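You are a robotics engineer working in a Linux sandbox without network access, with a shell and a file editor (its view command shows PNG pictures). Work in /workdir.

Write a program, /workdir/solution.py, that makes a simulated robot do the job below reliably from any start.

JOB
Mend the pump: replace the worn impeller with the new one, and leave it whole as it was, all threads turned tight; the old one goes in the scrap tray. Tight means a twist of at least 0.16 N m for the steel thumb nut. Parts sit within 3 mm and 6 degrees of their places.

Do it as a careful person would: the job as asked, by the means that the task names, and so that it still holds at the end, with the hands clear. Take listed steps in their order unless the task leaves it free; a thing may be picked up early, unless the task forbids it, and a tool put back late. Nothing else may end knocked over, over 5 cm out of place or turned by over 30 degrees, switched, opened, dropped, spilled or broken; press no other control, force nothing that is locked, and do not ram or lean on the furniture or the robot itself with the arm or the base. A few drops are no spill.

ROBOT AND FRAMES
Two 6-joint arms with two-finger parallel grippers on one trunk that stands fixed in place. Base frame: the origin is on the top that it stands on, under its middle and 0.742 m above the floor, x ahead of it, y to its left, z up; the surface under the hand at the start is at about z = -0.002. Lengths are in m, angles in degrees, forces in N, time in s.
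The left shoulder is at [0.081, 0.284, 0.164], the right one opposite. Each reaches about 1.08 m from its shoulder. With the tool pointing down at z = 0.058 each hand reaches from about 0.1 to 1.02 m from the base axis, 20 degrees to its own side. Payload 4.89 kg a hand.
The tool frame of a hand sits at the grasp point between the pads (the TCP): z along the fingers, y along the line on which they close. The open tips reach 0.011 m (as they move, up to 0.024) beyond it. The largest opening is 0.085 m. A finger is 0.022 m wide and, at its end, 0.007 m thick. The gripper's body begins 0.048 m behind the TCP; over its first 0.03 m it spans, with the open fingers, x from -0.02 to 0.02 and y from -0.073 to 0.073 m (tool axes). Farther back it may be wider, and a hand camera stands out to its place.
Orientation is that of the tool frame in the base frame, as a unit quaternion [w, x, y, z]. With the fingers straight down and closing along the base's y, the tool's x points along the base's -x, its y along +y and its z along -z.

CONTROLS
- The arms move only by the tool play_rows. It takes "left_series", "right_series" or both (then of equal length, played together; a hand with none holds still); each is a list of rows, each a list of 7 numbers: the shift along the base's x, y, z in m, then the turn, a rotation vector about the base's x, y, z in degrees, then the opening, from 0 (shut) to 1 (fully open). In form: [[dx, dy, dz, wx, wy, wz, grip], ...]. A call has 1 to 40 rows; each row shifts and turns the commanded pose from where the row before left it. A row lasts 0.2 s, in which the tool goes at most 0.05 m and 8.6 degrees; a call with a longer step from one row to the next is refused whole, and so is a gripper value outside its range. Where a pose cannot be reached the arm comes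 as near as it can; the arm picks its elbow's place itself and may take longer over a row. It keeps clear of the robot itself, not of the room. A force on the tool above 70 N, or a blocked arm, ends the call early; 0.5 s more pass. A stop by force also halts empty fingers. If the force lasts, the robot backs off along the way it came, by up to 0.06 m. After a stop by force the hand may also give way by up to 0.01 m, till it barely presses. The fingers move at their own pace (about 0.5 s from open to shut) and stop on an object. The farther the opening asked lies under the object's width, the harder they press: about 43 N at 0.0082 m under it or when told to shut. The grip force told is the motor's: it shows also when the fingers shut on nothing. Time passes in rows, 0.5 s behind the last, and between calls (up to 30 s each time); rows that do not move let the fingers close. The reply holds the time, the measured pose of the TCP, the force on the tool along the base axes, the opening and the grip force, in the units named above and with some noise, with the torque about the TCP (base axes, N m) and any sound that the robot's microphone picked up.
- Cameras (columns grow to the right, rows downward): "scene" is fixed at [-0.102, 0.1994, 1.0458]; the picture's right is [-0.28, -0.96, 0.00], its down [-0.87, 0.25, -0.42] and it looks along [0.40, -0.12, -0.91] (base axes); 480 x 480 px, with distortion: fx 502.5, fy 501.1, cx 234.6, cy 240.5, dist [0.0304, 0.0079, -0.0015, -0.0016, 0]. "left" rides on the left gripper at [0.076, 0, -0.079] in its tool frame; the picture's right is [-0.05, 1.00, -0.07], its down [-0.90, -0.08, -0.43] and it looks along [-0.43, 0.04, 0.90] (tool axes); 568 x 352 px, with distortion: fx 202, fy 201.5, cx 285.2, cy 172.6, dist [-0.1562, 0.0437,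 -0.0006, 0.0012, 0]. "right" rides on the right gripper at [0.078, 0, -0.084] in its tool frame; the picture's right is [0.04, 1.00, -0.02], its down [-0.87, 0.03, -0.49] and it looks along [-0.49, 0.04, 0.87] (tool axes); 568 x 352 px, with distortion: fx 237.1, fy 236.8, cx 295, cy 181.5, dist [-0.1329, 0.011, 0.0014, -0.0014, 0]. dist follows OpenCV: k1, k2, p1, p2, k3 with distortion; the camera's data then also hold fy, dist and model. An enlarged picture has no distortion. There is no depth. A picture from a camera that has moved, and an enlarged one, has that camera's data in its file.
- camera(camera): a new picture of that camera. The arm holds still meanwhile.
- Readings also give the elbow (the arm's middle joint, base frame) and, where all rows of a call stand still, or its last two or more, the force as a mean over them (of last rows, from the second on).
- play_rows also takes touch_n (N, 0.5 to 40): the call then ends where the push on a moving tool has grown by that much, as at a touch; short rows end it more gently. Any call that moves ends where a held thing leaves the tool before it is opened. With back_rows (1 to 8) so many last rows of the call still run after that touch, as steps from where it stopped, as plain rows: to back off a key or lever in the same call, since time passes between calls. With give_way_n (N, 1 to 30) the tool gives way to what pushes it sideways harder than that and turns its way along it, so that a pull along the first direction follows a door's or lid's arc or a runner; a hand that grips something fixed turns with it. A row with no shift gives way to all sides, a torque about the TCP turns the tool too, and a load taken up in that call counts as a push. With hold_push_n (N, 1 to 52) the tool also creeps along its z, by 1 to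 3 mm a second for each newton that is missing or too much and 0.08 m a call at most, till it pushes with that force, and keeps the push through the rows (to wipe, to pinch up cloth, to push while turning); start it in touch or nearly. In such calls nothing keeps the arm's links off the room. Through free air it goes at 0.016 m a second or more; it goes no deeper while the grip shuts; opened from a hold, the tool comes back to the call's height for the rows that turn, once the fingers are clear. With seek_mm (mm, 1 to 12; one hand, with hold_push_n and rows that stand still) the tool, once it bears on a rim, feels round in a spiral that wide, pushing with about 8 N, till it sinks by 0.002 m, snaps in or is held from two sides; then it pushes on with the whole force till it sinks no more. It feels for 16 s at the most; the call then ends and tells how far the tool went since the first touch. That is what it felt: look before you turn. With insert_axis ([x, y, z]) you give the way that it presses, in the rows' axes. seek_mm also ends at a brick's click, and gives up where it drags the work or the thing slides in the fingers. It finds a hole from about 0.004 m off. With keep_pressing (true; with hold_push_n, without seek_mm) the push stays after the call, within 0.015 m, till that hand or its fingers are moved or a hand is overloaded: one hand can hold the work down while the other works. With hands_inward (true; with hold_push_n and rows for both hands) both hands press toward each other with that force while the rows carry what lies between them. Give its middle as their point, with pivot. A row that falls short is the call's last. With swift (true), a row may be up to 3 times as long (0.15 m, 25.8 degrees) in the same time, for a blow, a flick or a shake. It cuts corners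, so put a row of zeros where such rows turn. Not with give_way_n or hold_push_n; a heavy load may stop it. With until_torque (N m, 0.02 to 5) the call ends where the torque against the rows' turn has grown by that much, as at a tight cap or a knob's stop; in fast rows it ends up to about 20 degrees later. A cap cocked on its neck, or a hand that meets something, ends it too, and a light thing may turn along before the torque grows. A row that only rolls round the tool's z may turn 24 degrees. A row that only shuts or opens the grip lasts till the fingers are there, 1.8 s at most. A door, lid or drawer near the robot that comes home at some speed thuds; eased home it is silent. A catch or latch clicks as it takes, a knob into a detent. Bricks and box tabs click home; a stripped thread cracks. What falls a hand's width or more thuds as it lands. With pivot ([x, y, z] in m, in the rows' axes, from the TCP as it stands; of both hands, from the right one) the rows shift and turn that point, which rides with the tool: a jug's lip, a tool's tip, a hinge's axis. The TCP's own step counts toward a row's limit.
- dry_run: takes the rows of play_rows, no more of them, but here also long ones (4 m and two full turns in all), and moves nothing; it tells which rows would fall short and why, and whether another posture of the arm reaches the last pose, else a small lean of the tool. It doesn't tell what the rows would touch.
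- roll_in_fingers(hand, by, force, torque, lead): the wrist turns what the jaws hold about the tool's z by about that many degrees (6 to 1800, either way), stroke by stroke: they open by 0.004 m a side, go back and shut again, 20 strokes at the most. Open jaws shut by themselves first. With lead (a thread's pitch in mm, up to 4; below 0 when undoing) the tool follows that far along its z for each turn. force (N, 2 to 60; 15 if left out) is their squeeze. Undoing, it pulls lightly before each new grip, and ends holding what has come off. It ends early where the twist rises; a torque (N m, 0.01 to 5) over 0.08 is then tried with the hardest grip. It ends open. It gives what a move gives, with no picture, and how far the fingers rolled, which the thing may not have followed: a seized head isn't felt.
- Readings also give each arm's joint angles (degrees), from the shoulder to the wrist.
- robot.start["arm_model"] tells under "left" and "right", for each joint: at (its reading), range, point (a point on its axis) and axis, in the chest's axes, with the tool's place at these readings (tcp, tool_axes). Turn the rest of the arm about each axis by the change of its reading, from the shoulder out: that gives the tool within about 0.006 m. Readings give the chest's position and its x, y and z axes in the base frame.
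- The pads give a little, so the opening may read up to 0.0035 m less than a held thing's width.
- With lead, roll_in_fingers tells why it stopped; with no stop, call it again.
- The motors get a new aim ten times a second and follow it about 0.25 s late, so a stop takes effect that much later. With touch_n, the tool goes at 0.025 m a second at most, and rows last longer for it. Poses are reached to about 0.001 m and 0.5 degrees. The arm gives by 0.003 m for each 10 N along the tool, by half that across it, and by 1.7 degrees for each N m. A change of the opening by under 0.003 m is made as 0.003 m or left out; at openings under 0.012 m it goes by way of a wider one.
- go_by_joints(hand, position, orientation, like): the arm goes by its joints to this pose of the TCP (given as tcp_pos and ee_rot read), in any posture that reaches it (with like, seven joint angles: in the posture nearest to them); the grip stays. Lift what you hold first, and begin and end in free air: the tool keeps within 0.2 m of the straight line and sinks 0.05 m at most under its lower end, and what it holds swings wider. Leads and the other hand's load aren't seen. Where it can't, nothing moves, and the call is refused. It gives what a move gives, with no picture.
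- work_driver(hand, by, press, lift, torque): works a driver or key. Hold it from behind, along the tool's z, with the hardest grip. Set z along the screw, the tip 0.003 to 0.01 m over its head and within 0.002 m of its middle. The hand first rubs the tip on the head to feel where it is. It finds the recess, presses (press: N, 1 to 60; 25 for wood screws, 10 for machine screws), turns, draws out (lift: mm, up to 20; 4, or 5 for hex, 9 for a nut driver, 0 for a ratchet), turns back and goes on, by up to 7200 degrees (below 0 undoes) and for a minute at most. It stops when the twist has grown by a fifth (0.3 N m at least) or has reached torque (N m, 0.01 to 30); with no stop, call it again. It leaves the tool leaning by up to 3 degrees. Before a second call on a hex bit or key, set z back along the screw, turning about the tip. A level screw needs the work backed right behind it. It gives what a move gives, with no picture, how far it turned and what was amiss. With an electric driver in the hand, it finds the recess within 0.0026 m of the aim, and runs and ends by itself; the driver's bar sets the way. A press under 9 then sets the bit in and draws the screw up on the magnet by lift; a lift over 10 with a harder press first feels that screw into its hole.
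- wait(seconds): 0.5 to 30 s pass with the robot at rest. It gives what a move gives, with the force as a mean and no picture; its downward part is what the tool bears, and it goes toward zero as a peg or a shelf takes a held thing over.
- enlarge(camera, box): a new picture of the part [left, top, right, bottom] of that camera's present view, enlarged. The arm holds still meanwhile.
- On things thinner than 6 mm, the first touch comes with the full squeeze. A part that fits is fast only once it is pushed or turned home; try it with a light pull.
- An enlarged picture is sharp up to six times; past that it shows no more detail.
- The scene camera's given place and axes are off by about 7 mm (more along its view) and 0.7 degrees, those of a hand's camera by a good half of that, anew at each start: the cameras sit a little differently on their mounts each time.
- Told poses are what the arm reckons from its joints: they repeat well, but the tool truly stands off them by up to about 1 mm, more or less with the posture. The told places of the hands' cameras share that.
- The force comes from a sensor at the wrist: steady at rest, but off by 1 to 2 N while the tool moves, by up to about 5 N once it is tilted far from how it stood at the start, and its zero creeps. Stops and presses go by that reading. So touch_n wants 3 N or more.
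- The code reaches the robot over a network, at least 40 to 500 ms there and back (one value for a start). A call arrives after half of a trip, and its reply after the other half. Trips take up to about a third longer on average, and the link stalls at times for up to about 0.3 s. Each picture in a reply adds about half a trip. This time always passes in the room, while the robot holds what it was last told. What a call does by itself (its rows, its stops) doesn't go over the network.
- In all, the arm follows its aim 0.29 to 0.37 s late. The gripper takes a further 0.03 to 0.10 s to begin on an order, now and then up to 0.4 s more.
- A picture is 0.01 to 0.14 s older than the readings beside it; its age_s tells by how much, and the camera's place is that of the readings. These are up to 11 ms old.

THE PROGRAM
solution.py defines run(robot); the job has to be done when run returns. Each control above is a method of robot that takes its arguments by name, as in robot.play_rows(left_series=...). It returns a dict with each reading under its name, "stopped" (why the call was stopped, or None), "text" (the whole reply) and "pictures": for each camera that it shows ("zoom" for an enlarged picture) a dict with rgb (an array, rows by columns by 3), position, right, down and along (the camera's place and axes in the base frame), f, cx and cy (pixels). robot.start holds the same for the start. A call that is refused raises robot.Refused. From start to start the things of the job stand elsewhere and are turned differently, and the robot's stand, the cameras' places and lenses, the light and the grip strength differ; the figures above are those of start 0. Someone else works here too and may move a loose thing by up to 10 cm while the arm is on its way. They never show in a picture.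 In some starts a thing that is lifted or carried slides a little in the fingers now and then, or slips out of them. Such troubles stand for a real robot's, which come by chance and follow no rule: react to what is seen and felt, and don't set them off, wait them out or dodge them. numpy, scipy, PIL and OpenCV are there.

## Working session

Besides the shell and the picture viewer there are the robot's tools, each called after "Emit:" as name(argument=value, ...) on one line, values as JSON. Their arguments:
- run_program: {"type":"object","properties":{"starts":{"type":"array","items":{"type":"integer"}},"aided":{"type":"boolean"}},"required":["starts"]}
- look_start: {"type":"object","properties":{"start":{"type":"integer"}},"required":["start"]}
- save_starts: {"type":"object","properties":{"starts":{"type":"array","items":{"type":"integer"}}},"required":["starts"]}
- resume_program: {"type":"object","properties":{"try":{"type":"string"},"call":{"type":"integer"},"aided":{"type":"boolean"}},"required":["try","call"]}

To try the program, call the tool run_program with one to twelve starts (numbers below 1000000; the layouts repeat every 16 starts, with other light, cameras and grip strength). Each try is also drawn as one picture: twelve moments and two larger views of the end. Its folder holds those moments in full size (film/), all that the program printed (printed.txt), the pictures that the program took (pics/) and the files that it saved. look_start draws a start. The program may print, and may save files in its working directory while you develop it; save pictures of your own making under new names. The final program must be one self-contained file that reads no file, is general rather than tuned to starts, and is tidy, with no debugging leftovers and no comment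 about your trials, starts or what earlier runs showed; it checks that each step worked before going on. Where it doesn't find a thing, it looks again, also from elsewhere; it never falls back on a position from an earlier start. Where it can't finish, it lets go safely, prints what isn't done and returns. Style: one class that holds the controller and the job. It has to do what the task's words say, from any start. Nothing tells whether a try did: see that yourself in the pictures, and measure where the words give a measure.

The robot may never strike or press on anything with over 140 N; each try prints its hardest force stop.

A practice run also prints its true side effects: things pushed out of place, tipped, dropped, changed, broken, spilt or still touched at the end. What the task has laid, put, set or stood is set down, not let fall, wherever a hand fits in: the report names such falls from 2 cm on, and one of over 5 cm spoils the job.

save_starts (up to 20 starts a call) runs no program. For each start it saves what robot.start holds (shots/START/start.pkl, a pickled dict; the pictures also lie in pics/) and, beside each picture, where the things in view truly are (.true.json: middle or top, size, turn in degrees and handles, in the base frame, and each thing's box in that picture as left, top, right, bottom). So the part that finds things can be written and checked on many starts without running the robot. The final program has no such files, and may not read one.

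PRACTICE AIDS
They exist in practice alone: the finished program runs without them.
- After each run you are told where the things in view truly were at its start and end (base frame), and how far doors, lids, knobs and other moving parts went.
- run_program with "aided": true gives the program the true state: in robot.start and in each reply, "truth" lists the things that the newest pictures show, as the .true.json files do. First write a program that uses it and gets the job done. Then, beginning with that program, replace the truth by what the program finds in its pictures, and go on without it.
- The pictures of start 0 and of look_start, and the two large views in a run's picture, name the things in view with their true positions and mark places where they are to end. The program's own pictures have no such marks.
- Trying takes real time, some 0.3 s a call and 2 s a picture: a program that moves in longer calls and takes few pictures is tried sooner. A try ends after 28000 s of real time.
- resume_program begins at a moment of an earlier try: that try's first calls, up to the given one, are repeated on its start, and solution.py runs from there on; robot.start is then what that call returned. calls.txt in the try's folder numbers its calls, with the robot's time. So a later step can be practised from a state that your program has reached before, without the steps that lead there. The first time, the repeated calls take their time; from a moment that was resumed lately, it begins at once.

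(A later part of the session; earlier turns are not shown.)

```bash
cd /workdir; sed -n 420,860p my/sol.py
```

```text
    A LookupError means that a thing is not where it was thought to be, so that the step can be
    tried anew; a RuntimeError ends the job.
    """

    def __init__(self, robot):
        self.robot = robot
        self.readings = dict(robot.start)
        self.hand = "right"
        self.aim = {hand: self.pose(hand) for hand in SIDE}
        self.jaws = {hand: WIDEST for hand in SIDE}
        self.base = {hand: np.array(robot.start["arm_model"][hand]["point"][0]) for hand in SIDE}
        self.lens = {hand: in_frame(robot.start["pictures"][hand], self.aim[hand][:3], axes_of(self.aim[hand]))
                     for hand in SIDE}
        self.mount_error = {hand: np.zeros(6) for hand in SIDE}
        self.bench_end = {hand: abs(self.base[hand][1]) + 0.07 for hand in SIDE}
        self.idle_force = np.zeros(3)
        self.views = []
        self.terrain = np.full(CELLS.shape[:2], 0.3, np.float32)
        self.bare = np.zeros(CELLS.shape[:2], bool)
        self.bench, self.scale = 0.0, 1.0
        self.axis, self.studs, self.pump_yaw, self.tray = None, None, 0.0, None
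        self.measured = {}
        self.parts = []
        self.held = None

    # ------------------------------------------------------------ moving

    def call(self, control, **arguments):
        reply = getattr(self.robot, control)(**arguments)
        self.readings.update(reply)
        return reply

    def pose(self, hand=None):
        hand = hand or self.hand
        axes = Rotation.from_quat(np.roll(self.readings[hand + "_ee_rot"], -1)).as_matrix()
        lean = Rotation.align_vectors([axes[:, 2]], [-UP])[0]
        joints = self.readings[hand + "_joint angles"]
        wound = 180 + SIDE[hand] * (joints[6] - joints[0])
        yaw = wound + wrap(angle_of(lean.inv().apply(axes[:, 0])) - wound)
        return np.r_[self.readings[hand + "_tcp_pos"], yaw, lean.as_rotvec(degrees=True)[:2]]

    def opening(self):
        return self.readings[self.hand + "_opening"]

    def force(self):
        return np.array(self.readings[self.hand + "_force"]) - self.idle_force

    def outward(self, turn):
        """The yaw that has the camera turned by so much from the trunk toward the hand's own side."""
        return 180.0 - SIDE[self.hand] * turn

    def rows(self, path):
        grip = float(np.clip(self.jaws[self.hand] / WIDEST, 0, 1))
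        return [[*(b - a)[:3].tolist(),
                 *Rotation.from_matrix(axes_of(b) @ axes_of(a).T).as_rotvec(degrees=True).tolist(), grip]
                for a, b in zip(path, path[1:])]

    def path(self, poses, step, turn):
        path = [self.aim[self.hand]]
        for pose in poses:
            change = pose - path[-1]
            count = max(1, np.linalg.norm(change[:3]) / step, (abs(change[3]) + np.linalg.norm(change[4:])) / turn)
            path += list(np.linspace(path[-1], pose, int(np.ceil(count)) + 1)[1:])
        return path

    def play(self, *poses, step=0.045, still=0, **options):
        """Plays a path through the poses; gives the reason if it was stopped."""
        path = self.path(poses, step, 8.3)
        rows = self.rows(path + path[-1:] * still)
        for first in range(0, len(rows), 40):
            stopped = self.call("play_rows", **{self.hand + "_series": rows[first:first + 40]}, **options)["stopped"]
            if stopped:
                break
        self.aim[self.hand] = self.pose() if stopped or "hold_push_n" in options else path[-1]
        self.check_hold(stopped)
        return stopped

    def check_hold(self, stopped):
        part = self.held
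        if part and ("left the tool" in (stopped or "") or self.opening() < part.pinch - 0.004):
            self.held, part.place = None, "lost"
            part.top = self.pose()[:3]
            raise LookupError(f"the {part.name} slipped out of the fingers")

    def move(self, *poses, step=0.045, still=0):
        """Goes through free air, and makes sure that it arrives."""
        for _ in range(3):
            stopped = self.play(*poses, step=step, still=still)
            if stopped:
                raise RuntimeError(f"the arm was stopped on its way ({stopped})")
            error = self.pose() - poses[-1]
            if np.linalg.norm(error[:3]) < 0.0018 and np.linalg.norm(error[3:]) < 1.2:
                return
            self.aim[self.hand], poses = self.pose(), poses[-1:]
        raise RuntimeError("the arm cannot reach a pose that the job needs")

    def settle(self, pose, within=0.0007, step=0.01):
        """Goes to a pose and works the joints' slack out of its level position."""
        self.move(pose, step=step)
        for _ in range(12):
            error = pose - self.pose()
            if np.linalg.norm(error[:2]) < within and abs(error[3]) < 0.4:
                break
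            self.play(self.aim[self.hand] + error * [0.6, 0.6, 0, 0.6, 0, 0])
        self.play(still=3)
        self.idle_force = np.array(self.readings[self.hand + "_force"])

    def grip(self, opening):
        self.jaws[self.hand] = opening
        self.play(still=2)

    def lower(self, z, touch, step=0.001):
        """Sinks toward a height till the push has grown by touch; tells whether it did."""
        return bool(self.play(at_height(self.aim[self.hand], z), step=step, touch_n=touch))

    def relax(self):
        """Gives way to what pushes the tool."""
        for _ in range(4):
            self.play(still=3)
            if np.linalg.norm(self.force()) < 3:
                break
            self.play(shifted(self.aim[self.hand], self.force() * [0.00012, 0.00012, 0.00027]), step=0.003)
        self.aim[self.hand] = self.pose()

    def reaches(self, *poses):
        """Whether the arm can follow the poses, and keep its elbow off a wall behind the bench's end."""
        path, side = self.path(poses, 0.15, 45), SIDE[self.hand]
        path = path[:-1:len(path) // 38 + 1] + path[-1:]
        outmost = [side * elbow_of(pose, self.base[self.hand], side)[1] for pose in path]
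        if max(outmost) > max(self.bench_end[self.hand] + ELBOW_OVERHANG, outmost[0] + 0.003):
            return False
        try:
            return "fall short" not in self.robot.dry_run(**{self.hand + "_series": self.rows(path)})["text"]
        except self.robot.Refused:
            return False

    def stand_back(self):
        """Takes the hand up and over to its own side."""
        rest = pose_at([0.44, SIDE[self.hand] * 0.3, 0.46], 180)
        self.move(at_height(self.aim[self.hand], rest[2]), rest)

    def change_hand(self):
        """Goes on with the other hand, and with the pump's place as that hand has measured it."""
        self.stand_back()
        self.hand = OTHER[self.hand]
        if self.studs is not None:
            studs = self.measured[self.hand]
            self.bench += (studs - self.studs)[:, 2].mean()
            self.studs, self.axis = studs, studs.mean(0)

    def hand_over(self, reason):
        """Breaks the step off, so that the other hand can try it."""
        if self.held:
            self.put_aside(shared=True)
        if OTHER[self.hand] in self.measured:
            self.change_hand()
        raise LookupError(reason)

    # ------------------------------------------------------------ what is in the way

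    def height(self, nominal):
        return self.bench + nominal * self.scale

    def obstacles(self, margin, skip=None):
        """Heights of everything on the bench, widened by a margin; -1 where it is bare."""
        heights = self.terrain.copy()

        def add(mask, z):
            heights[mask] = np.maximum(heights[mask], z)

        add(apart(CELLS, [0, 0]) < 0.055, 0.1)
        add((np.abs(CELLS[..., 1]) < 0.028) & (CELLS[..., 0] < 0.055), 0.16)
        if self.axis is not None:
            add(apart(CELLS, self.axis) < 0.085 * self.scale, -0.5)
            add(apart(CELLS, self.axis) < 0.068 * self.scale, self.height(0.072))
            for stud in self.studs:
                add(apart(CELLS, stud) < 0.007 * self.scale, self.height(STUD_TOP))
        if self.tray:
            outside = outside_tray(CELLS, *self.tray)
            add(outside < 0, -0.5)
            add((outside < 0) & (outside > -0.005), self.bench + TRAY_RIM)
        for part in self.parts:
            if part is not skip and part.place in ("pump", "bench"):
                if part.kind == "housing":
                    add(apart(CELLS, part.top) < part.radius, part.top[2] - EAR_DEPTH * self.scale)
                add(apart(CELLS, part.top) < part.width / 2 + CELL / 2, part.top[2])
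        return cv2.dilate(heights, disc(margin / CELL))

    def clearance(self, heights, pose, opening):
        points = pose[:3] + hand_points(round(opening, 3)) @ axes_of(pose).T
        return (points[:, 2] - read_map(heights, points)).min()

    def route(self, goal):
        """Poses that lead over everything on the way to the goal; a load is carried no higher than it has to be."""
        start, heights = self.aim[self.hand], self.obstacles(0.015)
        path = self.path([at_height(goal, start[2])], 0.02 if self.held else 0.04, 8)
        needs = [pose[2] + 0.012 - self.clearance(heights, pose, max(self.opening(), self.jaws[self.hand]))
                 for pose in path]
        if self.held:
            load = self.held.radius * bearing(np.arange(0, 360, 20.0)) * np.linspace(0, 1, 5)[:, None, None]
            floors = [max(read_map(heights, pose[:3] + load).max() + 0.018, self.bench + 0.04) for pose in path]
            needs = np.maximum(needs, np.array(floors) + self.held.height + self.held.offset[2])
        needs = np.r_[start[2], ndimage.maximum_filter1d(needs, 3), goal[2]]
        levels = np.minimum(np.maximum.accumulate(needs), np.maximum.accumulate(needs[::-1])[::-1])
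        return [at_height(pose, z if self.held else needs.max()) for pose, z in zip(path, levels[1:])] + [goal]

    def travel(self, goal, still=0):
        self.move(*self.route(goal), still=still)

    def workable(self, poses, part, opening, margins):
        """The poses at which the hand fits and which it reaches, those with the widest margin first."""
        tried = set()
        for margin in margins:
            heights = self.obstacles(margin, part)
            for index, pose in enumerate(poses):
                if index not in tried and len(tried) < 80 and self.clearance(heights, pose, opening) > 0.001:
                    tried.add(index)
                    if self.reaches(*self.route(pose)):
                        yield pose

    def first_in_reach(self, poses, part):
        pose = next((pose for pose in poses if self.reaches(*self.route(pose))), None)
        if pose is None:
            self.hand_over(f"the {part.name}'s place is out of reach")
        return pose

    # ------------------------------------------------------------ looking

    def snap(self, centre, half):
        """An enlarged picture of a level square, as the robot reckons that its camera stands."""
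        pose, lens = self.pose(), self.lens[self.hand]
        outline = centre + bearing(np.arange(0, 360, 22.5)) * np.r_[np.broadcast_to(half, 2), 0]
        pixels = project(remounted(lens, self.mount_error[self.hand]), (outline - pose[:3]) @ axes_of(pose))
        size = np.array(lens["rgb"].shape[1::-1])
        low = np.clip(pixels.min(0), 0, size - 56)
        high = np.clip(pixels.max(0), 56, size)
        grow = np.maximum(56 - (high - low), 0) / 2
        box = np.r_[np.maximum(low - grow, 0), np.minimum(high + grow, size)]
        return self.robot.enlarge(camera=self.hand, box=[int(edge) for edge in box])["pictures"]["zoom"]

    def look(self, centre, half):
        return remounted(self.snap(centre, half), self.mount_error[self.hand])

    def eye_pose(self, eye, yaw, nod):
        pose = pose_at(eye, yaw, nod)
        return shifted(pose, -axes_of(pose) @ self.lens[self.hand]["position"])

    def survey(self, nudge=0.0):
        """Looks over the whole bench, and maps where it is bare."""
        pictures = []
        for (x, y), (target_x, target_y) in SURVEY:
            nod = 13 + np.degrees(np.arctan2(target_y - y, 0.48))
            pose = self.eye_pose([x + nudge, SIDE[self.hand] * y, 0.48], self.outward(90), nod)
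            self.move(at_height(self.aim[self.hand], max(pose[2], self.aim[self.hand][2])), pose, still=2)
            pictures.append(self.snap(np.array([target_x, SIDE[self.hand] * target_y, 0]), (0.32, 0.15)))
        self.views = [(self.hand, *view) for view in zip(pictures, bench_masks(pictures))]
        self.map_bench()

    def pictures(self):
        return [remounted(picture, self.mount_error[hand]) for hand, picture, _ in self.views]

    def empty_at(self, z):
        """Cells through which, at that height, the bare bench was seen."""
        cells = cells_at(z)
        return np.any([sample(view[2], picture, cells) > 0.5 for view, picture in zip(self.views, self.pictures())], 0)

    def map_bench(self):
        """Finds the tray, and takes what else is large for a board that leans away from the robot."""
        score, *tray = find_tray(self.pictures(), self.bench + TRAY_RIM - 0.005)
        self.tray = tray if score > 0.35 else None
        self.bare = self.empty_at(self.bench)
        rows = (CELLS[:, 0, 0] > 0.2) & (CELLS[:, 0, 0] < 0.45)
        for hand, side in SIDE.items():
            ends = np.where(self.bare[rows], side * CELLS[rows, :, 1], 0).max(1)
            slope = np.clip(np.polyfit(CELLS[rows, 0, 0], ends, 1)[0], -0.1, 0.1)
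            self.bench_end[hand] = max(self.bench_end[hand], np.median(ends - slope * CELLS[rows, 0, 0]))
        unknown = ~self.bare & (CELLS[..., 0] > 0.17)
        if self.axis is not None:
            unknown &= apart(CELLS, self.axis) > 0.09
        if self.tray:
            unknown &= outside_tray(CELLS, *self.tray) > 0.008
        large = cv2.morphologyEx(np.uint8(unknown), cv2.MORPH_OPEN, np.ones((1, 51), np.uint8))
        large = (cv2.dilate(large, disc(0.04 / CELL)) > 0) & unknown
        rise = ndimage.maximum_filter1d(np.cumsum(large, 0), 41, axis=1) * CELL * 1.7
        self.terrain = np.float32(np.where(large, np.minimum(rise, 0.3), -1))

    def vantages(self, point, yaw, skip=None):
        """Moves the camera to one place after another from which it has a free view of a point."""
        heights, eyes = self.obstacles(0.006, skip), []
        z = max(point[2] + 0.17, self.height(0.26))
        for offset, nod in ((0.078, 0), (0.0, 15), (0.14, 0)):
            for turn in (90, -90, 0, 45, -45, 135, -135):
                eye = at_height(point + offset * bearing(yaw + turn), z)
                ray = np.linspace(point + UP * 0.004, eye, 60)
                pose = self.eye_pose(eye, yaw + turn, nod)
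                if (abs(pose[3] - self.outward(110)) <= 125 and all(apart(eye, other) > 0.07 for other in eyes)
                        and (read_map(heights, ray) < ray[:, 2]).all()
                        and self.clearance(heights, pose, self.opening()) > 0.005 and self.reaches(*self.route(pose))):
                    eyes.append(eye)
                    self.travel(pose, still=2)
                    yield

    def face_of(self, part, guess, reach):
        """Takes a picture of a part that stands upright; gives its top face, or None."""
        picture = self.look(guess, part.radius + reach)
        face = find_face(picture, guess, part.rings, self.scale, reach)
        face.picture = picture
        good = face.score > 0.4 and face.fit > 0.4 and abs(face.size - 1) < 0.06
        if good and part.kind == "impeller":
            good = find_vanes(picture, face.centre, self.scale)[0] > 0.35
        return face if good else None

    def sight(self, part, reach=0.012):
        """Measures from two sides where an upright part stands; tells whether it is there."""
        faces, misses, guess = [], 0, part.top
        for _ in self.vantages(part.top, self.outward(60), part):
            face = self.face_of(part, guess, 0.006 if faces else reach)
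            if face:
                faces.append(face)
                guess = face.centre
            misses += not face
            if len(faces) == 2 or misses == 3:
                break
        if len(faces) < 2:
            return False
        part.rays = [face.ray for face in faces]
        top = meeting_point(part.rays)
        if abs(top[2] - part.top[2]) > 0.006:
            return False
        part.top = top
        finder = {"impeller": find_vanes, "housing": find_ears}.get(part.kind)
        if finder:
            part.yaw = max(finder(face.picture, top, self.scale) for face in faces)[1]
        return True

    def strays(self, part):
        """Places of things on the bench that are not accounted for, the likeliest for the part first."""
        solid = ~self.empty_at(self.bench + 0.004)
        solid &= apart(CELLS, self.axis) > 0.066 * self.scale
        for base in self.base.values():
            solid |= apart(CELLS, base) < 0.14
        if self.tray:
            solid &= outside_tray(CELLS, *self.tray) > 0.004
        for other in self.parts:
            if other is not part and other.place == "bench":
                solid &= apart(CELLS, other.top) > other.radius + 0.004
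        radius = 0.035 if part.kind == "housing" else part.radius
        distance = apart(level_grid(np.zeros(3), radius + 0.02, CELL), [0, 0])
        inner, outer = distance < radius, (distance > radius + 0.005) & (distance < radius + 0.015)
        score = correlate(solid, inner / inner.sum() - outer / outer.sum())
        for _ in range(4):
            at = np.unravel_index(score.argmax(), score.shape)
            if score[at] < 0.4:
                return
            score[apart(CELLS, CELLS[at]) < radius + 0.01] = -1
            yield np.r_[CELLS[at], self.bench + part.height]

    def find(self, part):
        """Finds a loose part where it was last seen, or else anywhere on the bench."""
        if part.place == "bench" and self.sight(part):
            return
        if part.place == "lost" and apart(part.top, self.home(part)) < 0.008:
            for rise in (0.003, 0.013):
                part.top = self.home(part) + UP * rise
                if self.sight(part):
                    part.place = "pump"
                    return
        for nudge in ((None,) if part.place == "unseen" else ()) + (0.0, 0.04):
            part.place = "lost"
            if nudge is not None:
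                self.survey(nudge)
            for part.top in self.strays(part):
                if self.sight(part, 0.016):
                    part.place = "bench"
                    return
        self.hand_over(f"the {part.name} cannot be found")

    # ------------------------------------------------------------ measuring the pump

    def find_pump(self):
        """Rough places of the tops of the pump's three nuts, and a picture of it from above."""
        distance = apart(level_grid(np.zeros(3), 0.11, CELL), [0, 0])
        inner, outer = distance < 0.06, (distance > 0.085) & (distance < 0.105)
        for nudge in (0.0, 0.04):
            self.survey(nudge)
            score = correlate(~self.empty_at(0.065), inner / inner.sum() - outer / outer.sum())
            score[CELLS[..., 0] < 0.09] = -1
            if self.tray:
                score[outside_tray(CELLS, *self.tray) < 0.02] = -1
            for _ in range(3):
                peak = CELLS[np.unravel_index(score.argmax(), score.shape)]
                near = apart(CELLS, peak) < 0.06
                guess = np.r_[CELLS[near & (score > score.max() - 0.03)].mean(0), STUD_TOP]
                score[near] = -1
                pose = self.eye_pose(at_height(guess + 0.03 * bearing(self.outward(90)), 0.46), self.outward(90), 15)
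                if self.reaches(pose):
                    self.move(pose, still=2)
                    picture = self.snap(guess, 0.09)
                    quality, nuts = find_nuts(picture, guess)
                    if quality > 0.35:
                        return nuts, picture
        raise RuntimeError("the pump cannot be found")

    def calibrate(self, nuts):
        """Views the nuts from all round, which tells both their places and how the camera is mounted."""
        sightings, miss = [], np.inf
        self.jaws[self.hand] = 0.06
        # the TCP's shift ahead and toward its own side, its height, the camera's turn and the nod
        for ahead, aside, z, turn, nod in ((0, -0.04, 0.33, 90, 15), (0, 0, 0.31, 200, 0), (0, 0.05, 0.2, 195, 0),
                                           (0.05, 0, 0.2, 120, 0), (0, 0.04, 0.2, 90, -10),
                                           (0.03, -0.02, 0.21, 70, 25), (0.03, 0.04, 0.2, 30, 0)):
            middle = nuts.mean(0)
            pose = pose_at([middle[0] + ahead, middle[1] + SIDE[self.hand] * aside, z], self.outward(turn), nod)
            if not self.reaches(pose):
                continue
            self.move(pose, still=3)
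            scale = apart(nuts, middle).mean() / STUD_CIRCLE
            reach = 0.016 if len(sightings) < 9 else 0.006
            for index, nut in enumerate(nuts):
                raw = self.snap(nut, 0.012 + reach)
                picture = remounted(raw, self.mount_error[self.hand])
                face = find_face(picture, nut, SHAPES["nut"]["rings"], scale, reach, 0.08)
                if face.score > 0.4 and face.fit > 0.45:
                    sightings.append((index, raw, (face.centre - picture["position"]) @ camera_axes(picture)))
            if sightings:
                self.mount_error[self.hand], nuts, miss = fit_mount(sightings, nuts)
        if len(sightings) >= 12 and miss < 0.0003:
            self.measured[self.hand] = nuts

    def measure_pump(self):
        """Measures the pump with both hands, as each reckons places a little differently; gives its housing."""
        nuts, overhead = self.find_pump()
        finder = self.hand
        for _ in SIDE:
            self.change_hand()
            self.calibrate(nuts)
        if not self.measured:
            raise LookupError("the pump cannot be measured well enough")
        if self.hand not in self.measured:
            self.change_hand()
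        self.studs = self.measured[self.hand]
```

```bash
cd /workdir; sed -n 860,1400p my/sol.py; cat my/harness.py; cat mk.sh; cat my/ed.py
```

```text
        self.studs = self.measured[self.hand]
        self.axis = self.studs.mean(0)
        self.scale = apart(self.studs, self.axis).mean() / STUD_CIRCLE
        self.bench = self.studs[:, 2].min() - STUD_TOP * self.scale
        self.map_bench()
        housing = self.add_part("housing", "housing", "pump")
        if self.sight(housing):
            self.bench = housing.top[2] - housing.seat
        ears = np.array([angle_of(stud - self.axis) for stud in self.studs])
        self.pump_yaw = housing.yaw = ear_opposite_outlet(remounted(overhead, self.mount_error[finder]), housing.top,
                                                          self.scale, ears[0] + wrap(ears - ears[0], 120).mean())
        return housing

    def add_part(self, name, kind, place, stud=None):
        shape = SHAPES[kind]
        sizes = {key: shape[key] * self.scale for key in ("radius", "height", "width", "depth", "seat")}
        part = SimpleNamespace(name=name, kind=kind, place=place, stud=stud, flats=shape["flats"],
                               rings=shape["rings"], yaw=self.pump_yaw, **sizes)
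        part.top = self.home(part)
        self.parts.append(part)
        return part

    def home(self, part):
        """Where the middle of a part's top is when it is fitted."""
        return at_height(self.axis if part.stud is None else self.studs[part.stud], self.bench + part.seat)

    # ------------------------------------------------------------ taking and setting down

    def yaws(self, first, period):
        """The yaws of a series that the wrist can take, the handiest first."""
        handy = self.outward(70)
        yaws = handy + wrap(first - handy, period) + period * np.arange(-9, 10)
        return sorted(yaws[np.abs(yaws - self.outward(85)) <= 140], key=lambda yaw: abs(yaw - handy))

    def grip_yaws(self, part):
        """The yaws at which the pads meet a part squarely."""
        return self.yaws(part.yaw + 90, part.flats)

    def grip_pose(self, part, top, yaw, nod=0.0):
        pose = pose_at(top + UP * (0.011 * abs(np.sin(np.radians(nod))) - part.depth), yaw, nod)
        return shifted(pose, -tip_reach(part.width) * axes_of(pose)[:, 2])

    def descend(self, pose, part, short):
        """Comes down to just short of a pose, feeling for anything in the way."""
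        above = at_height(pose, max(pose[2] + part.depth + 0.01, self.bench + 0.07))
        self.travel(above)
        if self.lower(pose[2] + short, 5, step=0.004):
            self.move(above)
            self.survey()
            raise LookupError(f"something is in the way of the {part.name}")

    def reach_round(self, part, pose):
        """Brings the open fingers down on both sides of a part."""
        self.jaws[self.hand] = part.width + 2 * FINGER_GAP
        self.descend(pose, part, 0.001)
        self.settle(pose)

    def close_on(self, part):
        self.grip(0)
        if abs(self.opening() - part.width) > 0.003:
            self.grip(part.width + 2 * FINGER_GAP)
            raise LookupError(f"the fingers did not close on the {part.name}")
        self.now_holding(part)

    def now_holding(self, part):
        """Notes how a part that has just been gripped sits in the fingers."""
        pose, face = self.pose(), self.face_of(part, part.top, 0.005) if part.kind != "cap" else None
        self.held, part.place, part.pinch = part, "hand", self.opening()
        part.size = face.size if face else None
        part.offset = axes_of(pose).T @ ((face.centre if face else part.top) - pose[:3]) * [1, bool(face), 1]
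        part.twist = part.yaw - pose[3]
        part.nod = 5 * round(pose[4:] @ bearing(pose[3] - 90)[:2] / 5)

    def holding_pose(self, top, yaw):
        """The pose that brings the held part, upright, with its top to a place."""
        pose = pose_at(top, yaw, self.held.nod)
        return shifted(pose, -axes_of(pose) @ self.held.offset)

    def held_top(self):
        pose = self.pose()
        return pose[:3] + axes_of(pose) @ self.held.offset

    def still_square(self, part):
        """Allows for the held part's sliding down in the fingers; tells whether it did nothing worse."""
        if not part.size:
            return True
        self.play(still=1)
        pose, top = self.pose(), self.held_top()
        face = self.face_of(part, top, 0.008)
        if not face:
            return False
        eye = face.ray[0]
        farther = apart(top, eye) / apart(face.centre, eye)
        slid = eye + farther * (face.centre - eye)
        part.offset = axes_of(pose).T @ (slid - pose[:3])
        return apart(slid, top) < 0.0007 and abs(face.size * farther - part.size) < 0.012

    def let_go(self, place):
        part = self.held
        part.top, part.yaw, part.place = self.held_top(), self.pose()[3] + part.twist, place
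        self.held = None
        self.grip(part.width + 2 * FINGER_GAP)
        self.move(shifted(self.pose(), UP * (part.depth + 0.015)), step=0.012)

    def pick_up(self, part):
        """Takes a part that has just been found on the bench."""
        poses = (pose for nod in (0, 15, -15, 30, -30) for pose in self.workable(
            [self.grip_pose(part, part.top, yaw, nod) for yaw in self.grip_yaws(part)],
            part, part.width + 2 * FINGER_GAP, (0.012, 0.006, 0.003)))
        pose = next(poses, None)
        if pose is None:
            self.hand_over(f"the {part.name} is out of reach")
        self.reach_round(part, pose)
        face = self.face_of(part, part.top, 0.004)
        if not face or apart(face.centre, part.top) > 0.002:
            raise LookupError(f"the {part.name} has been moved")
        part.top = meeting_point(part.rays + [face.ray])
        self.close_on(part)
        self.move(shifted(self.aim[self.hand], UP * 0.02), step=0.008)

    def parking(self, part, shared=False):
        """A pose at which this hand can stand a part on the bare bench, or None."""
        room = ndimage.distance_transform_edt(self.bare & (self.obstacles(0, part) == -1)) * CELL - part.radius
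        handy = (room > 0.012) & (CELLS[..., 0] > 0.1) & (np.abs(CELLS[..., 1]) < 0.42)
        for hand in SIDE if shared else [self.hand]:
            handy &= apart(CELLS, self.base[hand]) > 0.25
            handy &= (SIDE[hand] * CELLS[..., 1] > -0.1) | (CELLS[..., 0] > 0.22)
        cost = np.where(handy, apart(CELLS, self.axis) + 8 * np.maximum(0.033 - room, 0), np.inf)[::5, ::5].ravel()
        spots = cells_at(self.bench + part.height)[::5, ::5].reshape(-1, 3)
        spots = spots[np.argsort(cost)[:min(np.isfinite(cost).sum(), 150)]]
        yaws = sorted(self.yaws(self.outward(60), 30)[:8], key=lambda yaw: abs(yaw - self.aim[self.hand][3]))
        poses = [self.holding_pose(spot, yaw) if self.held else self.grip_pose(part, spot, yaw)
                 for spot in spots for yaw in yaws]
        return next(self.workable(poses, part, part.width + 2 * FINGER_GAP, (0.018, 0.009)), None)

    def set_down(self, pose, place):
        """Lowers the held part till it stands, and lets go of it."""
        part = self.held
        self.descend(pose, part, 0.012)
        if not self.lower(pose[2] - 0.008, 4):
            raise RuntimeError(f"there is nothing under the {part.name} to stand it on")
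        self.let_go(place)
        part.top = at_height(part.top, self.bench + part.height + (TRAY_FLOOR if place == "tray" else 0))

    def put_aside(self, shared=False):
        pose = self.parking(self.held, shared)
        if pose is None and shared:
            pose = self.parking(self.held)
        if pose is None:
            raise RuntimeError(f"there is no room to set the {self.held.name} down")
        self.set_down(pose, "bench")

    def tray_pose(self, part):
        """A pose at which this hand can stand a part in the tray, leaning it if it must."""
        if not self.tray:
            self.survey(0.04)
        if not self.tray:
            self.hand_over("the scrap tray cannot be found")
        middle = at_height(self.tray[0], self.bench + TRAY_FLOOR + part.height)
        poses = []
        for lean in (0, 12, -12, 24):
            for share in (0, 0.5, -0.5, 1, -1):
                for yaw in self.yaws(self.tray[1], 90):
                    spare = TRAY_HALF[round((yaw - self.tray[1]) / 90) % 2] - part.radius - 0.009
                    top = middle + share * spare * bearing(yaw) + UP * 0.012 * abs(np.radians(lean))
                    poses.append(self.grip_pose(part, top, yaw, lean + (part.nod if self.held else 0)))
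        pose = next(self.workable(poses, part, part.width + 2 * FINGER_GAP, (0.003, 0)), None)
        if pose is None:
            self.hand_over("the scrap tray is out of reach")
        return pose

    # ------------------------------------------------------------ taking the pump apart

    def sweep(self):
        """The yaws between which the wrist rolls a nut, with the camera turned away from the trunk."""
        return sorted([self.outward(48), self.outward(205)])

    def check_turning_room(self, nut):
        low, high = (self.grip_pose(nut, self.home(nut), yaw) for yaw in self.sweep())
        if not self.reaches(*self.route(low), high):
            self.hand_over(f"the {nut.name}'s stud is out of reach")

    def roll(self, way, force, torque):
        reply = self.call("roll_in_fingers", hand=self.hand, by=way * 1800, force=force, torque=torque,
                          lead=way * THREAD_PITCH_MM)
        self.aim[self.hand], self.jaws[self.hand] = self.pose(), self.opening()
        return reply["stopped"] or ""

    def unscrew(self, nut):
        self.check_turning_room(nut)
        pose = self.grip_pose(nut, at_height(self.home(nut), nut.top[2]), self.sweep()[0])
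        self.reach_round(nut, pose)
        for _ in range(7):
            if "come off" in self.roll(-1, 30, 0.8):
                self.jaws[self.hand] = 0
                nut.top = at_height(pose[:3], nut.top[2]) + self.pose()[:3] - pose[:3]
                self.now_holding(nut)
                self.play(shifted(self.aim[self.hand], UP * 0.02), step=0.003)
                return
            self.settle(at_height(pose, min(self.pose()[2], pose[2] + THREAD_LENGTH)))
        raise LookupError(f"the {nut.name} does not come off")

    def pull_off(self, part):
        """Grips a part of the pump, with the fingers between the studs, and draws it straight up."""
        part.top = self.home(part)
        self.reach_round(part, self.first_in_reach(
            [self.grip_pose(part, part.top, yaw) for yaw in self.yaws(self.pump_yaw, 60)], part))
        self.close_on(part)
        if self.play(shifted(self.aim[self.hand], UP * 0.04), step=0.002):
            self.relax()
            self.let_go("pump")
            raise LookupError(f"the {part.name} does not come off")

    def remove(self, part):
        """Takes a part off the pump and stands it on the bench."""
        if part.place == "lost":
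            self.find(part)
        if part.place == "pump":
            if self.parking(part) is None:
                self.hand_over(f"there is no room to set the {part.name} down")
            (self.unscrew if part.kind == "nut" else self.pull_off)(part)
        if part.place == "hand":
            self.put_aside()

    def scrap(self, part):
        """Takes the worn impeller off the pump and stands it in the tray."""
        if part.place in ("lost", "bench"):
            self.find(part)
            if part.place == "bench" and self.tray and outside_tray(part.top, *self.tray) < 0.006 - part.radius:
                part.place = "tray"
                return
        if part.place == "pump":
            self.tray_pose(part)
            self.pull_off(part)
        elif part.place == "bench":
            self.pick_up(part)
        self.set_down(self.tray_pose(part), "tray")
        picture = self.look(part.top, 0.06)
        around = part.top - UP * part.height + (part.radius + 0.004) * bearing(self.pose()[3] + np.arange(-60, 60.0))
        if np.median(sample(redness(picture), picture, around[None])) < 0.4:
            part.place = "lost"
            raise LookupError(f"the {part.name} is not in the tray")

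    # ------------------------------------------------------------ building it up

    def fetch(self, part):
        """Takes a part upright in the hand; tells whether it is held, and not on the pump already."""
        if part.place in ("lost", "bench"):
            self.find(part)
        if part.place == "bench":
            self.pick_up(part)
        if part.place == "hand" and part.nod:
            self.put_aside(shared=True)
            raise LookupError(f"the {part.name} cannot be gripped upright")
        return part.place == "hand"

    def slip_over(self, part, tip, yaws, push):
        """Guides the held part over its shaft or studs, which it meets with its top at tip, and pushes it down."""
        home = self.home(part)
        yaw = self.first_in_reach([self.holding_pose(home, yaw) for yaw in yaws], part)[3]
        self.travel(self.holding_pose(at_height(home, tip + 0.014), yaw))
        if not self.still_square(part):
            self.put_aside()
            raise LookupError(f"the {part.name} has slid in the fingers")
        if part.kind == "housing":
            yaw -= self.ear_error(part)
        entry, seated = (self.holding_pose(top, yaw) for top in (at_height(home, tip), home))
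        self.settle(shifted(entry, UP * 0.004), 0.0003, step=0.003)
        self.lower(seated[2] - 0.004, 5, step=0.0008)
        if self.pose()[2] > entry[2] - 0.003:
            self.play(still=10, hold_push_n=push, seek_mm=3)
            self.relax()
        if self.pose()[2] > entry[2] - 0.003:
            self.play(shifted(entry, UP * 0.012), step=0.002)
            self.put_aside()
            raise LookupError(f"the {part.name} does not go on")
        self.lower(seated[2] - 0.012, push)
        self.relax()

    def press_home(self, part, opening, push):
        """Presses on a part's top with the fingertips, and feels whether it then sits as low as it should."""
        home = self.home(part)
        pose = self.first_in_reach([pose_at(home + UP * (tip_reach(opening) + 0.025), yaw)
                                    for yaw in self.yaws(self.pump_yaw, 60)], part)
        self.jaws[self.hand] = opening
        self.travel(pose, still=3)
        self.settle(pose)
        self.lower(pose[2] - 0.03, 5, step=0.0015)
        self.play(still=20, hold_push_n=push)
        self.move(pose, step=0.01)
        self.lower(pose[2] - 0.03, 5, step=0.0015)
        part.top = at_height(home, self.pose()[2] - tip_reach(opening))
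        self.move(pose, step=0.01)
        if part.top[2] < home[2] - 0.003:
            part.place = "lost"
            raise LookupError(f"the {part.name} is not on the pump")
        if part.top[2] > home[2] + 0.0015:
            raise LookupError(f"the {part.name} does not go home")

    def check_seat(self, part):
        """Makes sure that a part sits as low as it should."""
        home = self.home(part)
        part.top = home + UP * 0.002
        if not self.sight(part):
            part.place = "lost"
            raise LookupError(f"the {part.name} is not on the pump")
        if part.top[2] > home[2] + 0.0015:
            raise LookupError(f"the {part.name} does not go home")

    def fit_impeller(self, part):
        if self.fetch(part):
            self.slip_over(part, self.height(SHAFT_TOP) + part.height, self.yaws(self.pump_yaw, 60), 22)
            self.let_go("pump")
        self.press_home(part, 0.009, 48)

    def fit_cap(self, part):
        if self.fetch(part):
            self.slip_over(part, self.height(SHAFT_TOP) + part.height, self.yaws(self.pump_yaw, 60), 12)
            self.let_go("pump")
        self.press_home(part, 0.002, 52)
        self.check_seat(part)

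    def fit_housing(self, part):
        if self.fetch(part):
            self.slip_over(part, self.height(STUD_TOP + EAR_DEPTH + EAR_THICKNESS),
                           self.yaws(self.pump_yaw - part.twist, 360), 15)
            self.let_go("pump")
        self.check_seat(part)

    def ear_error(self, part):
        """How much farther the held housing is turned than was thought, by its hole nearest the camera."""
        top, ear = self.held_top(), self.pose()[3] + wrap(part.twist, 120)
        guess = top + self.scale * (STUD_CIRCLE * bearing(ear) - UP * EAR_DEPTH)
        hole = find_face(self.look(guess, 0.012), guess, EAR_HOLE, self.scale, 0.005, 0.15)
        return wrap(angle_of(hole.centre - top) - ear) if hole.score > 0.4 else 0.0

    def fit_nut(self, nut):
        self.check_turning_room(nut)
        if self.fetch(nut):
            self.slip_over(nut, self.height(STUD_TOP) + nut.height, self.sweep()[1:], 6)
            nut.top, nut.place, self.held = self.held_top(), "pump", None
        else:
            self.reach_round(nut, self.grip_pose(nut, at_height(self.home(nut), nut.top[2]), self.sweep()[1]))
        self.tighten(nut)
        self.check_seat(nut)

    def tighten(self, nut):
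        pose = self.grip_pose(nut, self.home(nut), self.sweep()[1])
        for _ in range(6):
            if "torque asked" in self.roll(1, 20, TIGHT_NM):
                self.move(shifted(self.pose(), UP * 0.03), step=0.012)
                return
            self.settle(at_height(pose, max(self.pose()[2], pose[2])))
        raise LookupError(f"the {nut.name} does not tighten")

    # ------------------------------------------------------------ the job

    def attempt(self, step, *arguments):
        for tries_left in reversed(range(5)):
            try:
                return step(*arguments)
            except LookupError as trouble:
                print("retry", trouble)
                if not tries_left:
                    raise RuntimeError(trouble) from trouble

    def mend(self):
        self.hand = "left"
        self.change_hand()
        housing = self.attempt(self.measure_pump)
        nuts = [self.add_part("thumb nut", "nut", "pump", stud) for stud in range(3)]
        cap = self.add_part("shaft cap", "cap", "pump")
        worn = self.add_part("worn impeller", "impeller", "pump")
        new = self.add_part("new impeller", "impeller", "unseen")
        self.attempt(self.find, new)
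        for part in (*nuts, housing, cap):
            self.attempt(self.remove, part)
        self.attempt(self.scrap, worn)
        self.attempt(self.fit_impeller, new)
        self.attempt(self.fit_cap, cap)
        self.attempt(self.fit_housing, housing)
        for nut in nuts:
            self.attempt(self.fit_nut, nut)
        self.stand_back()


def run(robot):
    PumpRepair(robot).mend()


# ======================= development harness =======================
import pickle as _pk, traceback as _tb, time as _time, sys as _sys, functools as _ft, inspect as _insp
np.set_printoptions(precision=4, suppress=True, linewidth=200)
_LOG = []; _PICS = []; _STATE = dict(n=0, t=0, T={}, depth=0)
def _log(*a): _LOG.append('%4d %6.1f ' % (_STATE['n'], _STATE['t']) + ' ' * _STATE['depth'] + ' '.join(str(x) for x in a))
def _brief(x):
    if isinstance(x, SimpleNamespace):
        if hasattr(x, 'name'): return f'<{x.name} {x.place} {x.top} y{x.yaw:.1f}>'
        if hasattr(x, 'score'): return f'<face s{x.score:.2f} f{x.fit:.2f} z{x.size:.4f} {x.centre}>'
    if isinstance(x, dict): return '<pic>'
    if isinstance(x, (tuple, list)): return '(' + ', '.join(_brief(y) for y in x[:6]) + ')'
    if isinstance(x, np.ndarray): return str(x).replace('\n', '') if x.size < 20 else '<arr>'
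    if isinstance(x, (float, np.floating)): return '%.4f' % x
    return str(x)[:120]
class _Spy:
    def __init__(s, r): s._r = r; s.start = r.start; s.Refused = r.Refused; s.job = None
    def __getattr__(s, name):
        f = getattr(s._r, name)
        def g(**k):
            r = f(**k); _STATE['n'] += 1; _STATE['t'] = r.get('time_s', _STATE['t']); h = s.job.hand
            ex = [l.split('; the commanded')[0].replace(' (%s hand)' % h, '').replace('the force on the tool changed by as much as was asked', 'touch') for l in r['text'].split('\n') if l and not l.startswith(('left_', 'right_', 'left joints', 'right joints', 'chest', 'time_s'))]
            if name in ('enlarge', 'camera'):
                p = dict(list(r['pictures'].values())[0]); p['rgb'] = cv2.imencode('.png', p['rgb'])[1]
                _PICS.append(dict(n=_STATE['n'], pic=p, err=s.job.mount_error[h].copy(), pose=s.job.pose(), hand=h, truth=r.get('truth'), tag=[fr.function for fr in _insp.stack(0)[1:12] if fr.function not in ('w', 'snap', 'look')], scale=s.job.scale))
                d = {}
                for o in r.get('truth') or []:
                    if 'centre' in o and o['name'] != 'leaflet': d.setdefault(o['name'], []).append((tuple(o['centre']), o['yaw'], o['tilt']))
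                for n, v in d.items():
                    old = _STATE['T'].setdefault(n, [])
                    for o in v:
                        if o not in old[-6:]: old.append(o); _log('  TRUE', n, *o, 'rel', ((np.array(o[0]) - s.job.pose()[:3]) * 1e3).round(1))
            elif name == 'dry_run':
                if 'short' in r['text']: _log('  . dry', r['text'][:130])
            else:
                el = r[h + '_elbow']; pp = s.job.__class__.pose(SimpleNamespace(readings=r, hand=h)); de = elbow_of(pp, s.job.base[h], SIDE[h]) - el
                if abs(de[1]) > 0.015 or abs(el[1]) > s.job.bench_end[h] + 0.085: _log('ELBOW', el, de, s.job.bench_end)
                o = {a: b for a, b in k.items() if not a.endswith('_series') and a != 'hand'}
                _log('  .', name[:4], len(k.get(h + '_series', [])), o or '', s.job.__class__.pose(SimpleNamespace(readings=r, hand=h))[:4], 'F', r[h + '_force'], 'Tz', r[h + '_wrist_torque'][2], 'o', r[h + '_opening'], 'g', r[h + '_grasp_force'], ex or '')
            return r
        return g
def _wrap(f, name, enter):
    @_ft.wraps(f)
    def w(*a, **k):
        args = ', '.join(_brief(x) for x in a if not isinstance(x, PumpRepair))
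        if enter: _log('>', name, args); _STATE['depth'] += 1
        try: r = f(*a, **k)
        except Exception as e:
            _STATE['depth'] -= enter; _log('!!', name, repr(e)); raise
        _STATE['depth'] -= enter
        parts = [_brief(x) for x in a if isinstance(x, SimpleNamespace) and hasattr(x, 'name')]
        if r is not None or parts: _log('<', name, _brief(r) if r is not None else '', *parts[:1] if enter else '')
        return r
    return w
_QUIET = set('__init__ call pose opening force outward rows path play check_hold move settle grip lower reaches height obstacles clearance route travel snap look eye_pose pictures empty_at sweep grip_yaws grip_pose holding_pose held_top add_part now_holding roll face_of home yaws descend in_tray check_turning_room reach_round relax close_on let_go attempt first_in_reach'.split()) | set(globals().get('_MORE_QUIET', []))
for _n, _f in list(vars(PumpRepair).items()):
    if _insp.isfunction(_f) and _n not in _QUIET and not _insp.isgeneratorfunction(_f): setattr(PumpRepair, _n, _wrap(_f, _n, 1))
for _n in [n for n in list(globals()) if n.startswith('find_') or n in ('fit_mount', 'fit_held')]: globals()[_n] = _wrap(globals()[_n], _n, 0)
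def print(*a): _log('PRINT', *a)
def run(robot):
    spy = _Spy(robot); t0 = _time.process_time(); w0 = _time.time()
    job = spy.job = PumpRepair(spy)
    try: globals().get('_experiment', PumpRepair.mend)(job)
    except Exception: _log(_tb.format_exc()); _sys.stdout.write(_tb.format_exc().strip().split('\n')[-1][:150] + '\n')
    _log('cpu', _time.process_time() - t0, 'wall', _time.time() - w0)
    _sys.stdout.write('\n'.join(' '.join(l.replace('PRINT ', '').replace('retry the', '').split())[:100] for l in _LOG if 'PRINT' in l)[-500:])
    open('log.txt', 'w').write('\n'.join(_LOG) + '\n')
    _pk.dump(dict(log=_PICS), open('d.pkl', 'wb'))
#!/bin/sh
cd /workdir && cat my/sol.py my/harness.py $@ > solution.py && python3 -c "import solution"
import re
class Ed:
    def __init__(s,f='/workdir/my/sol.py'): s.f=f; s.s=open(f).read()
    def rep(s,a,b):
        assert s.s.count(a)==1,(s.s.count(a),a); s.s=s.s.replace(a,b)
    def span(s,name):
        m=list(re.finditer(r'^( *)def %s\('%name,s.s,re.M)); assert len(m)==1,(name,len(m)); m=m[0]; ind=len(m.group(1))
        e=re.compile(r'\n+(?= {0,%d}[^ \n)])'%ind).search(s.s,m.end())
        return m.start(),(e.start() if e else len(s.s)-1)+1,ind
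    def fn(s,name,text):
        a,b,ind=s.span(name)
        s.s=s.s[:a]+text.strip('\n')+'\n'+s.s[b:] if text else s.s[:a]+s.s[b:].lstrip('\n')
    def after(s,name,text):
        a,b,ind=s.span(name); s.s=s.s[:b]+('\n' if ind else '\n\n')+text.strip('\n')+'\n'+s.s[b:]
    def save(s): open(s.f,'w').write(s.s)
if __name__=='__main__':
    import sys; e=Ed()
    for n in sys.argv[1:]: a,b,_=e.span(n); print(e.s[a:b])
```

```bash
cd /workdir; ls runs | tail -8; cat lg; for s in 1 4; do echo == $s; grep -n "> fit_impeller" runs/017_start$s/log.txt | head -3; done; awk '/> slip_over/{f=1} f' runs/017_start1/log.txt | cut -c1-230 | head -120
```

```text
016_start2
016_start4
017_start0
017_start1
017_start11
017_start3
017_start4
017_start6
#!/bin/sh
# lg run from to [width]
awk -v a=$2 -v b=$3 '$1+0>=a && $1+0<=b' /workdir/runs/$1/log.txt | sed -e 's/   */ /g' -e 's/\[ /[/g' -e 's/steel thumb nut/nut/' -e 's/thumb nut/nut/' | cut -c1-${4:-170}
== 1
373: 285  760.9  > fit_impeller <new impeller bench [0.3482 0.1198 0.0112] y42.5>
== 4
319: 238  694.3  > fit_impeller <new impeller bench [ 0.2473 -0.1809  0.0109] y28.5>
384: 279  755.0  > fit_impeller <new impeller bench [ 0.2705 -0.2694  0.011 ] y-59.9>
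441: 313  811.7  > fit_impeller <new impeller bench [ 0.2697 -0.2694  0.011 ] y-60.1>
 301  781.6   > slip_over <new impeller hand [0.3476 0.1192 0.012 ] y42.0>, 0.1085, (116.9254, 56.9254, 176.9254, -3.0746), 22
 303  785.3      . play 13  [  0.1881   0.1367   0.1308 117.2278] F [1.2, 0.0, -1.0] Tz 0.0 o 0.0429 g 32.0 
 303  785.3    > still_square <new impeller hand [0.3476 0.1192 0.012 ] y42.0>
 304  786.2       . play 1  [  0.1879   0.1369   0.1307 117.2278] F [0.6, 0.1, -0.8] Tz 0.01 o 0.0429 g 32.4 
 305  786.2       TRUE new impeller (0.188, 0.137, 0.114) 27.0 0 rel [  0.1   0.1 -16.7]
 305  786.2     < find_face <face s0.71 f0.80 z1.0021 [0.1872 0.1366 0.1222]>
 305  786.2     < find_vanes (0.4801, 31.0000)
 305  786.2    < still_square True <new impeller hand [0.3476 0.1192 0.012 ] y42.0>
 306  788.0      . play 4  [  0.1878   0.137    0.121  117.2278] F [0.1, 0.3, -0.9] Tz 0.02 o 0.0429 g 32.4 
 307  789.0      . play 1  [  0.1882   0.136    0.1217 116.6574] F [0.5, 0.1, -1.4] Tz 0.02 o 0.0429 g 32.5 
 308  790.0      . play 1  [  0.1882   0.136    0.1215 116.815 ] F [0.4, 0.4, -1.4] Tz 0.01 o 0.0429 g 32.8 
 309  791.0      . play 1  [  0.1882   0.136    0.1215 116.815 ] F [0.2, 0.4, -1.4] Tz 0.01 o 0.0429 g 31.6 
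 310  791.9      . play 1  [  0.1879   0.1368   0.1214 117.3256] F [0.8, 0.3, -1.6] Tz 0.02 o 0.0429 g 31.7 
 311  792.9      . play 1  [  0.1879   0.1367   0.1213 116.815 ] F [0.9, 0.2, -1.1] Tz 0.03 o 0.0429 g 32.2 
 312  793.9      . play 1  [  0.1882   0.1363   0.1215 116.815 ] F [1.0, 0.9, -1.5] Tz 0.02 o 0.0429 g 32.1 
 313  795.2      . play 3  [  0.1882   0.1363   0.1215 116.815 ] F [0.7, 0.8, -1.4] Tz 0.01 o 0.0429 g 32.5 
 314  797.8      . play 40 {'touch_n': 5} [  0.1881   0.1362   0.1165 116.815 ] F [0.5, -1.0, -0.7] Tz 0.01 o 0.0429 g 32.2 ['stopped in row 10: touch']
 315  807.4      . play 10 {'hold_push_n': 22, 'seek_mm': 3} [  0.1874   0.136    0.0935 116.9127] F [1.3, -0.1, 0.3] Tz 0.03 o 0.0429 g 32.6 ['the left tool went since the first touch: [-0.0006, 0.0001, -0.0224]', 'stopped in row
 316  808.7      . play 3  [  0.1874   0.136    0.0935 116.9127] F [1.2, -0.5, -0.4] Tz 0.04 o 0.0429 g 32.3 
 317  811.2      . play 12 {'touch_n': 22} [  0.1876   0.1357   0.0934 116.815 ] F [1.2, 0.2, 0.1] Tz 0.01 o 0.0429 g 32.8 ['stopped in row 10: touch']
 318  812.6      . play 3  [  0.1876   0.1357   0.0934 116.815 ] F [0.8, 0.3, -0.3] Tz 0.02 o 0.0429 g 32.3 
 318  812.6   < slip_over  <new impeller hand [0.3476 0.1192 0.012 ] y42.0>
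 319  814.0     . play 2  [  0.1876   0.1357   0.0934 116.815 ] F [1.0, 0.3, -0.6] Tz 0.02 o 0.0529 g 0.1 
 320  815.3     . play 3  [  0.1875   0.1362   0.1222 116.815 ] F [0.5, -0.3, -1.9] Tz 0.01 o 0.0529 g 0.0 
 320  815.3   > press_home <new impeller pump [0.1872 0.135  0.0844] y27.0>, 0.0090, 48
 322  817.4      . play 6  [  0.1873   0.1359   0.1339 116.9127] F [0.2, 0.1, -0.4] Tz 0.03 o 0.0097 g 0.0 
 323  818.4      . play 1  [  0.1873   0.1359   0.134  116.9127] F [0.0, -0.3, -0.6] Tz 0.03 o 0.0097 g 0.0 
 324  819.8      . play 3  [  0.1873   0.1359   0.134  116.9127] F [0.0, 0.3, -0.2] Tz 0.03 o 0.0097 g 0.1 
 325  824.3      . play 20 {'touch_n': 5} [  0.1876   0.1357   0.1089 116.9127] F [0.5, 0.3, 0.6] Tz 0.01 o 0.0097 g 0.1 ['stopped in row 20: touch']
 326  829.1      . play 20 {'hold_push_n': 48} [  0.1879   0.1352   0.1085 116.815 ] F [-8.6, 7.2, 47.9] Tz 0.02 o 0.0057 g 7.1 
 327  830.6      . play 3  [  0.1875   0.1361   0.1166 116.9127] F [0.7, -0.1, -0.8] Tz 0.01 o 0.0097 g 0.1 ['stopped in row 3: the held thing left the tool']
 327  830.6   !! press_home RuntimeError('the arm was stopped on its way (stopped in row 3 (left hand): the held thing left the tool; the commanded pose is now the measured one)')
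 327  830.6  !! fit_impeller RuntimeError('the arm was stopped on its way (stopped in row 3 (left hand): the held thing left the tool; the commanded pose is now the measured one)')
 327  830.6 !! mend RuntimeError('the arm was stopped on its way (stopped in row 3 (left hand): the held thing left the tool; the commanded pose is now the measured one)')
 327  830.6 Traceback (most recent call last):
  File "solution.py", line 1311, in run
    try: globals().get('_experiment', PumpRepair.mend)(job)
         ~~~~~~~~~~~~~~~~~~~~~~~~~~~~~~~~~~~~~~~~~~~~~^^^^^
  File "solution.py", line 1295, in w
    try: r = f(*a, **k)
             ~^^^^^^^^^
  File "solution.py", line 1238, in mend
    self.attempt(self.fit_impeller, new)
    ~~~~~~~~~~~~^^^^^^^^^^^^^^^^^^^^^^^^
  File "solution.py", line 1220, in attempt
    return step(*arguments)
  File "solution.py", line 1295, in w
    try: r = f(*a, **k)
             ~^^^^^^^^^
  File "solution.py", line 1173, in fit_impeller
    self.press_home(part, 0.009, 48)
    ~~~~~~~~~~~~~~~^^^^^^^^^^^^^^^^^
  File "solution.py", line 1295, in w
    try: r = f(*a, **k)
             ~^^^^^^^^^
  File "solution.py", line 1149, in press_home
    self.move(pose, step=0.01)
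    ~~~~~~~~~^^^^^^^^^^^^^^^^^
  File "solution.py", line 509, in move
    raise RuntimeError(f"the arm was stopped on its way ({stopped})")
RuntimeError: the arm was stopped on its way (stopped in row 3 (left hand): the held thing left the tool; the commanded pose is now the measured one)

 327  830.6 cpu 15.028309807000001 wall 844.1783676147461
```

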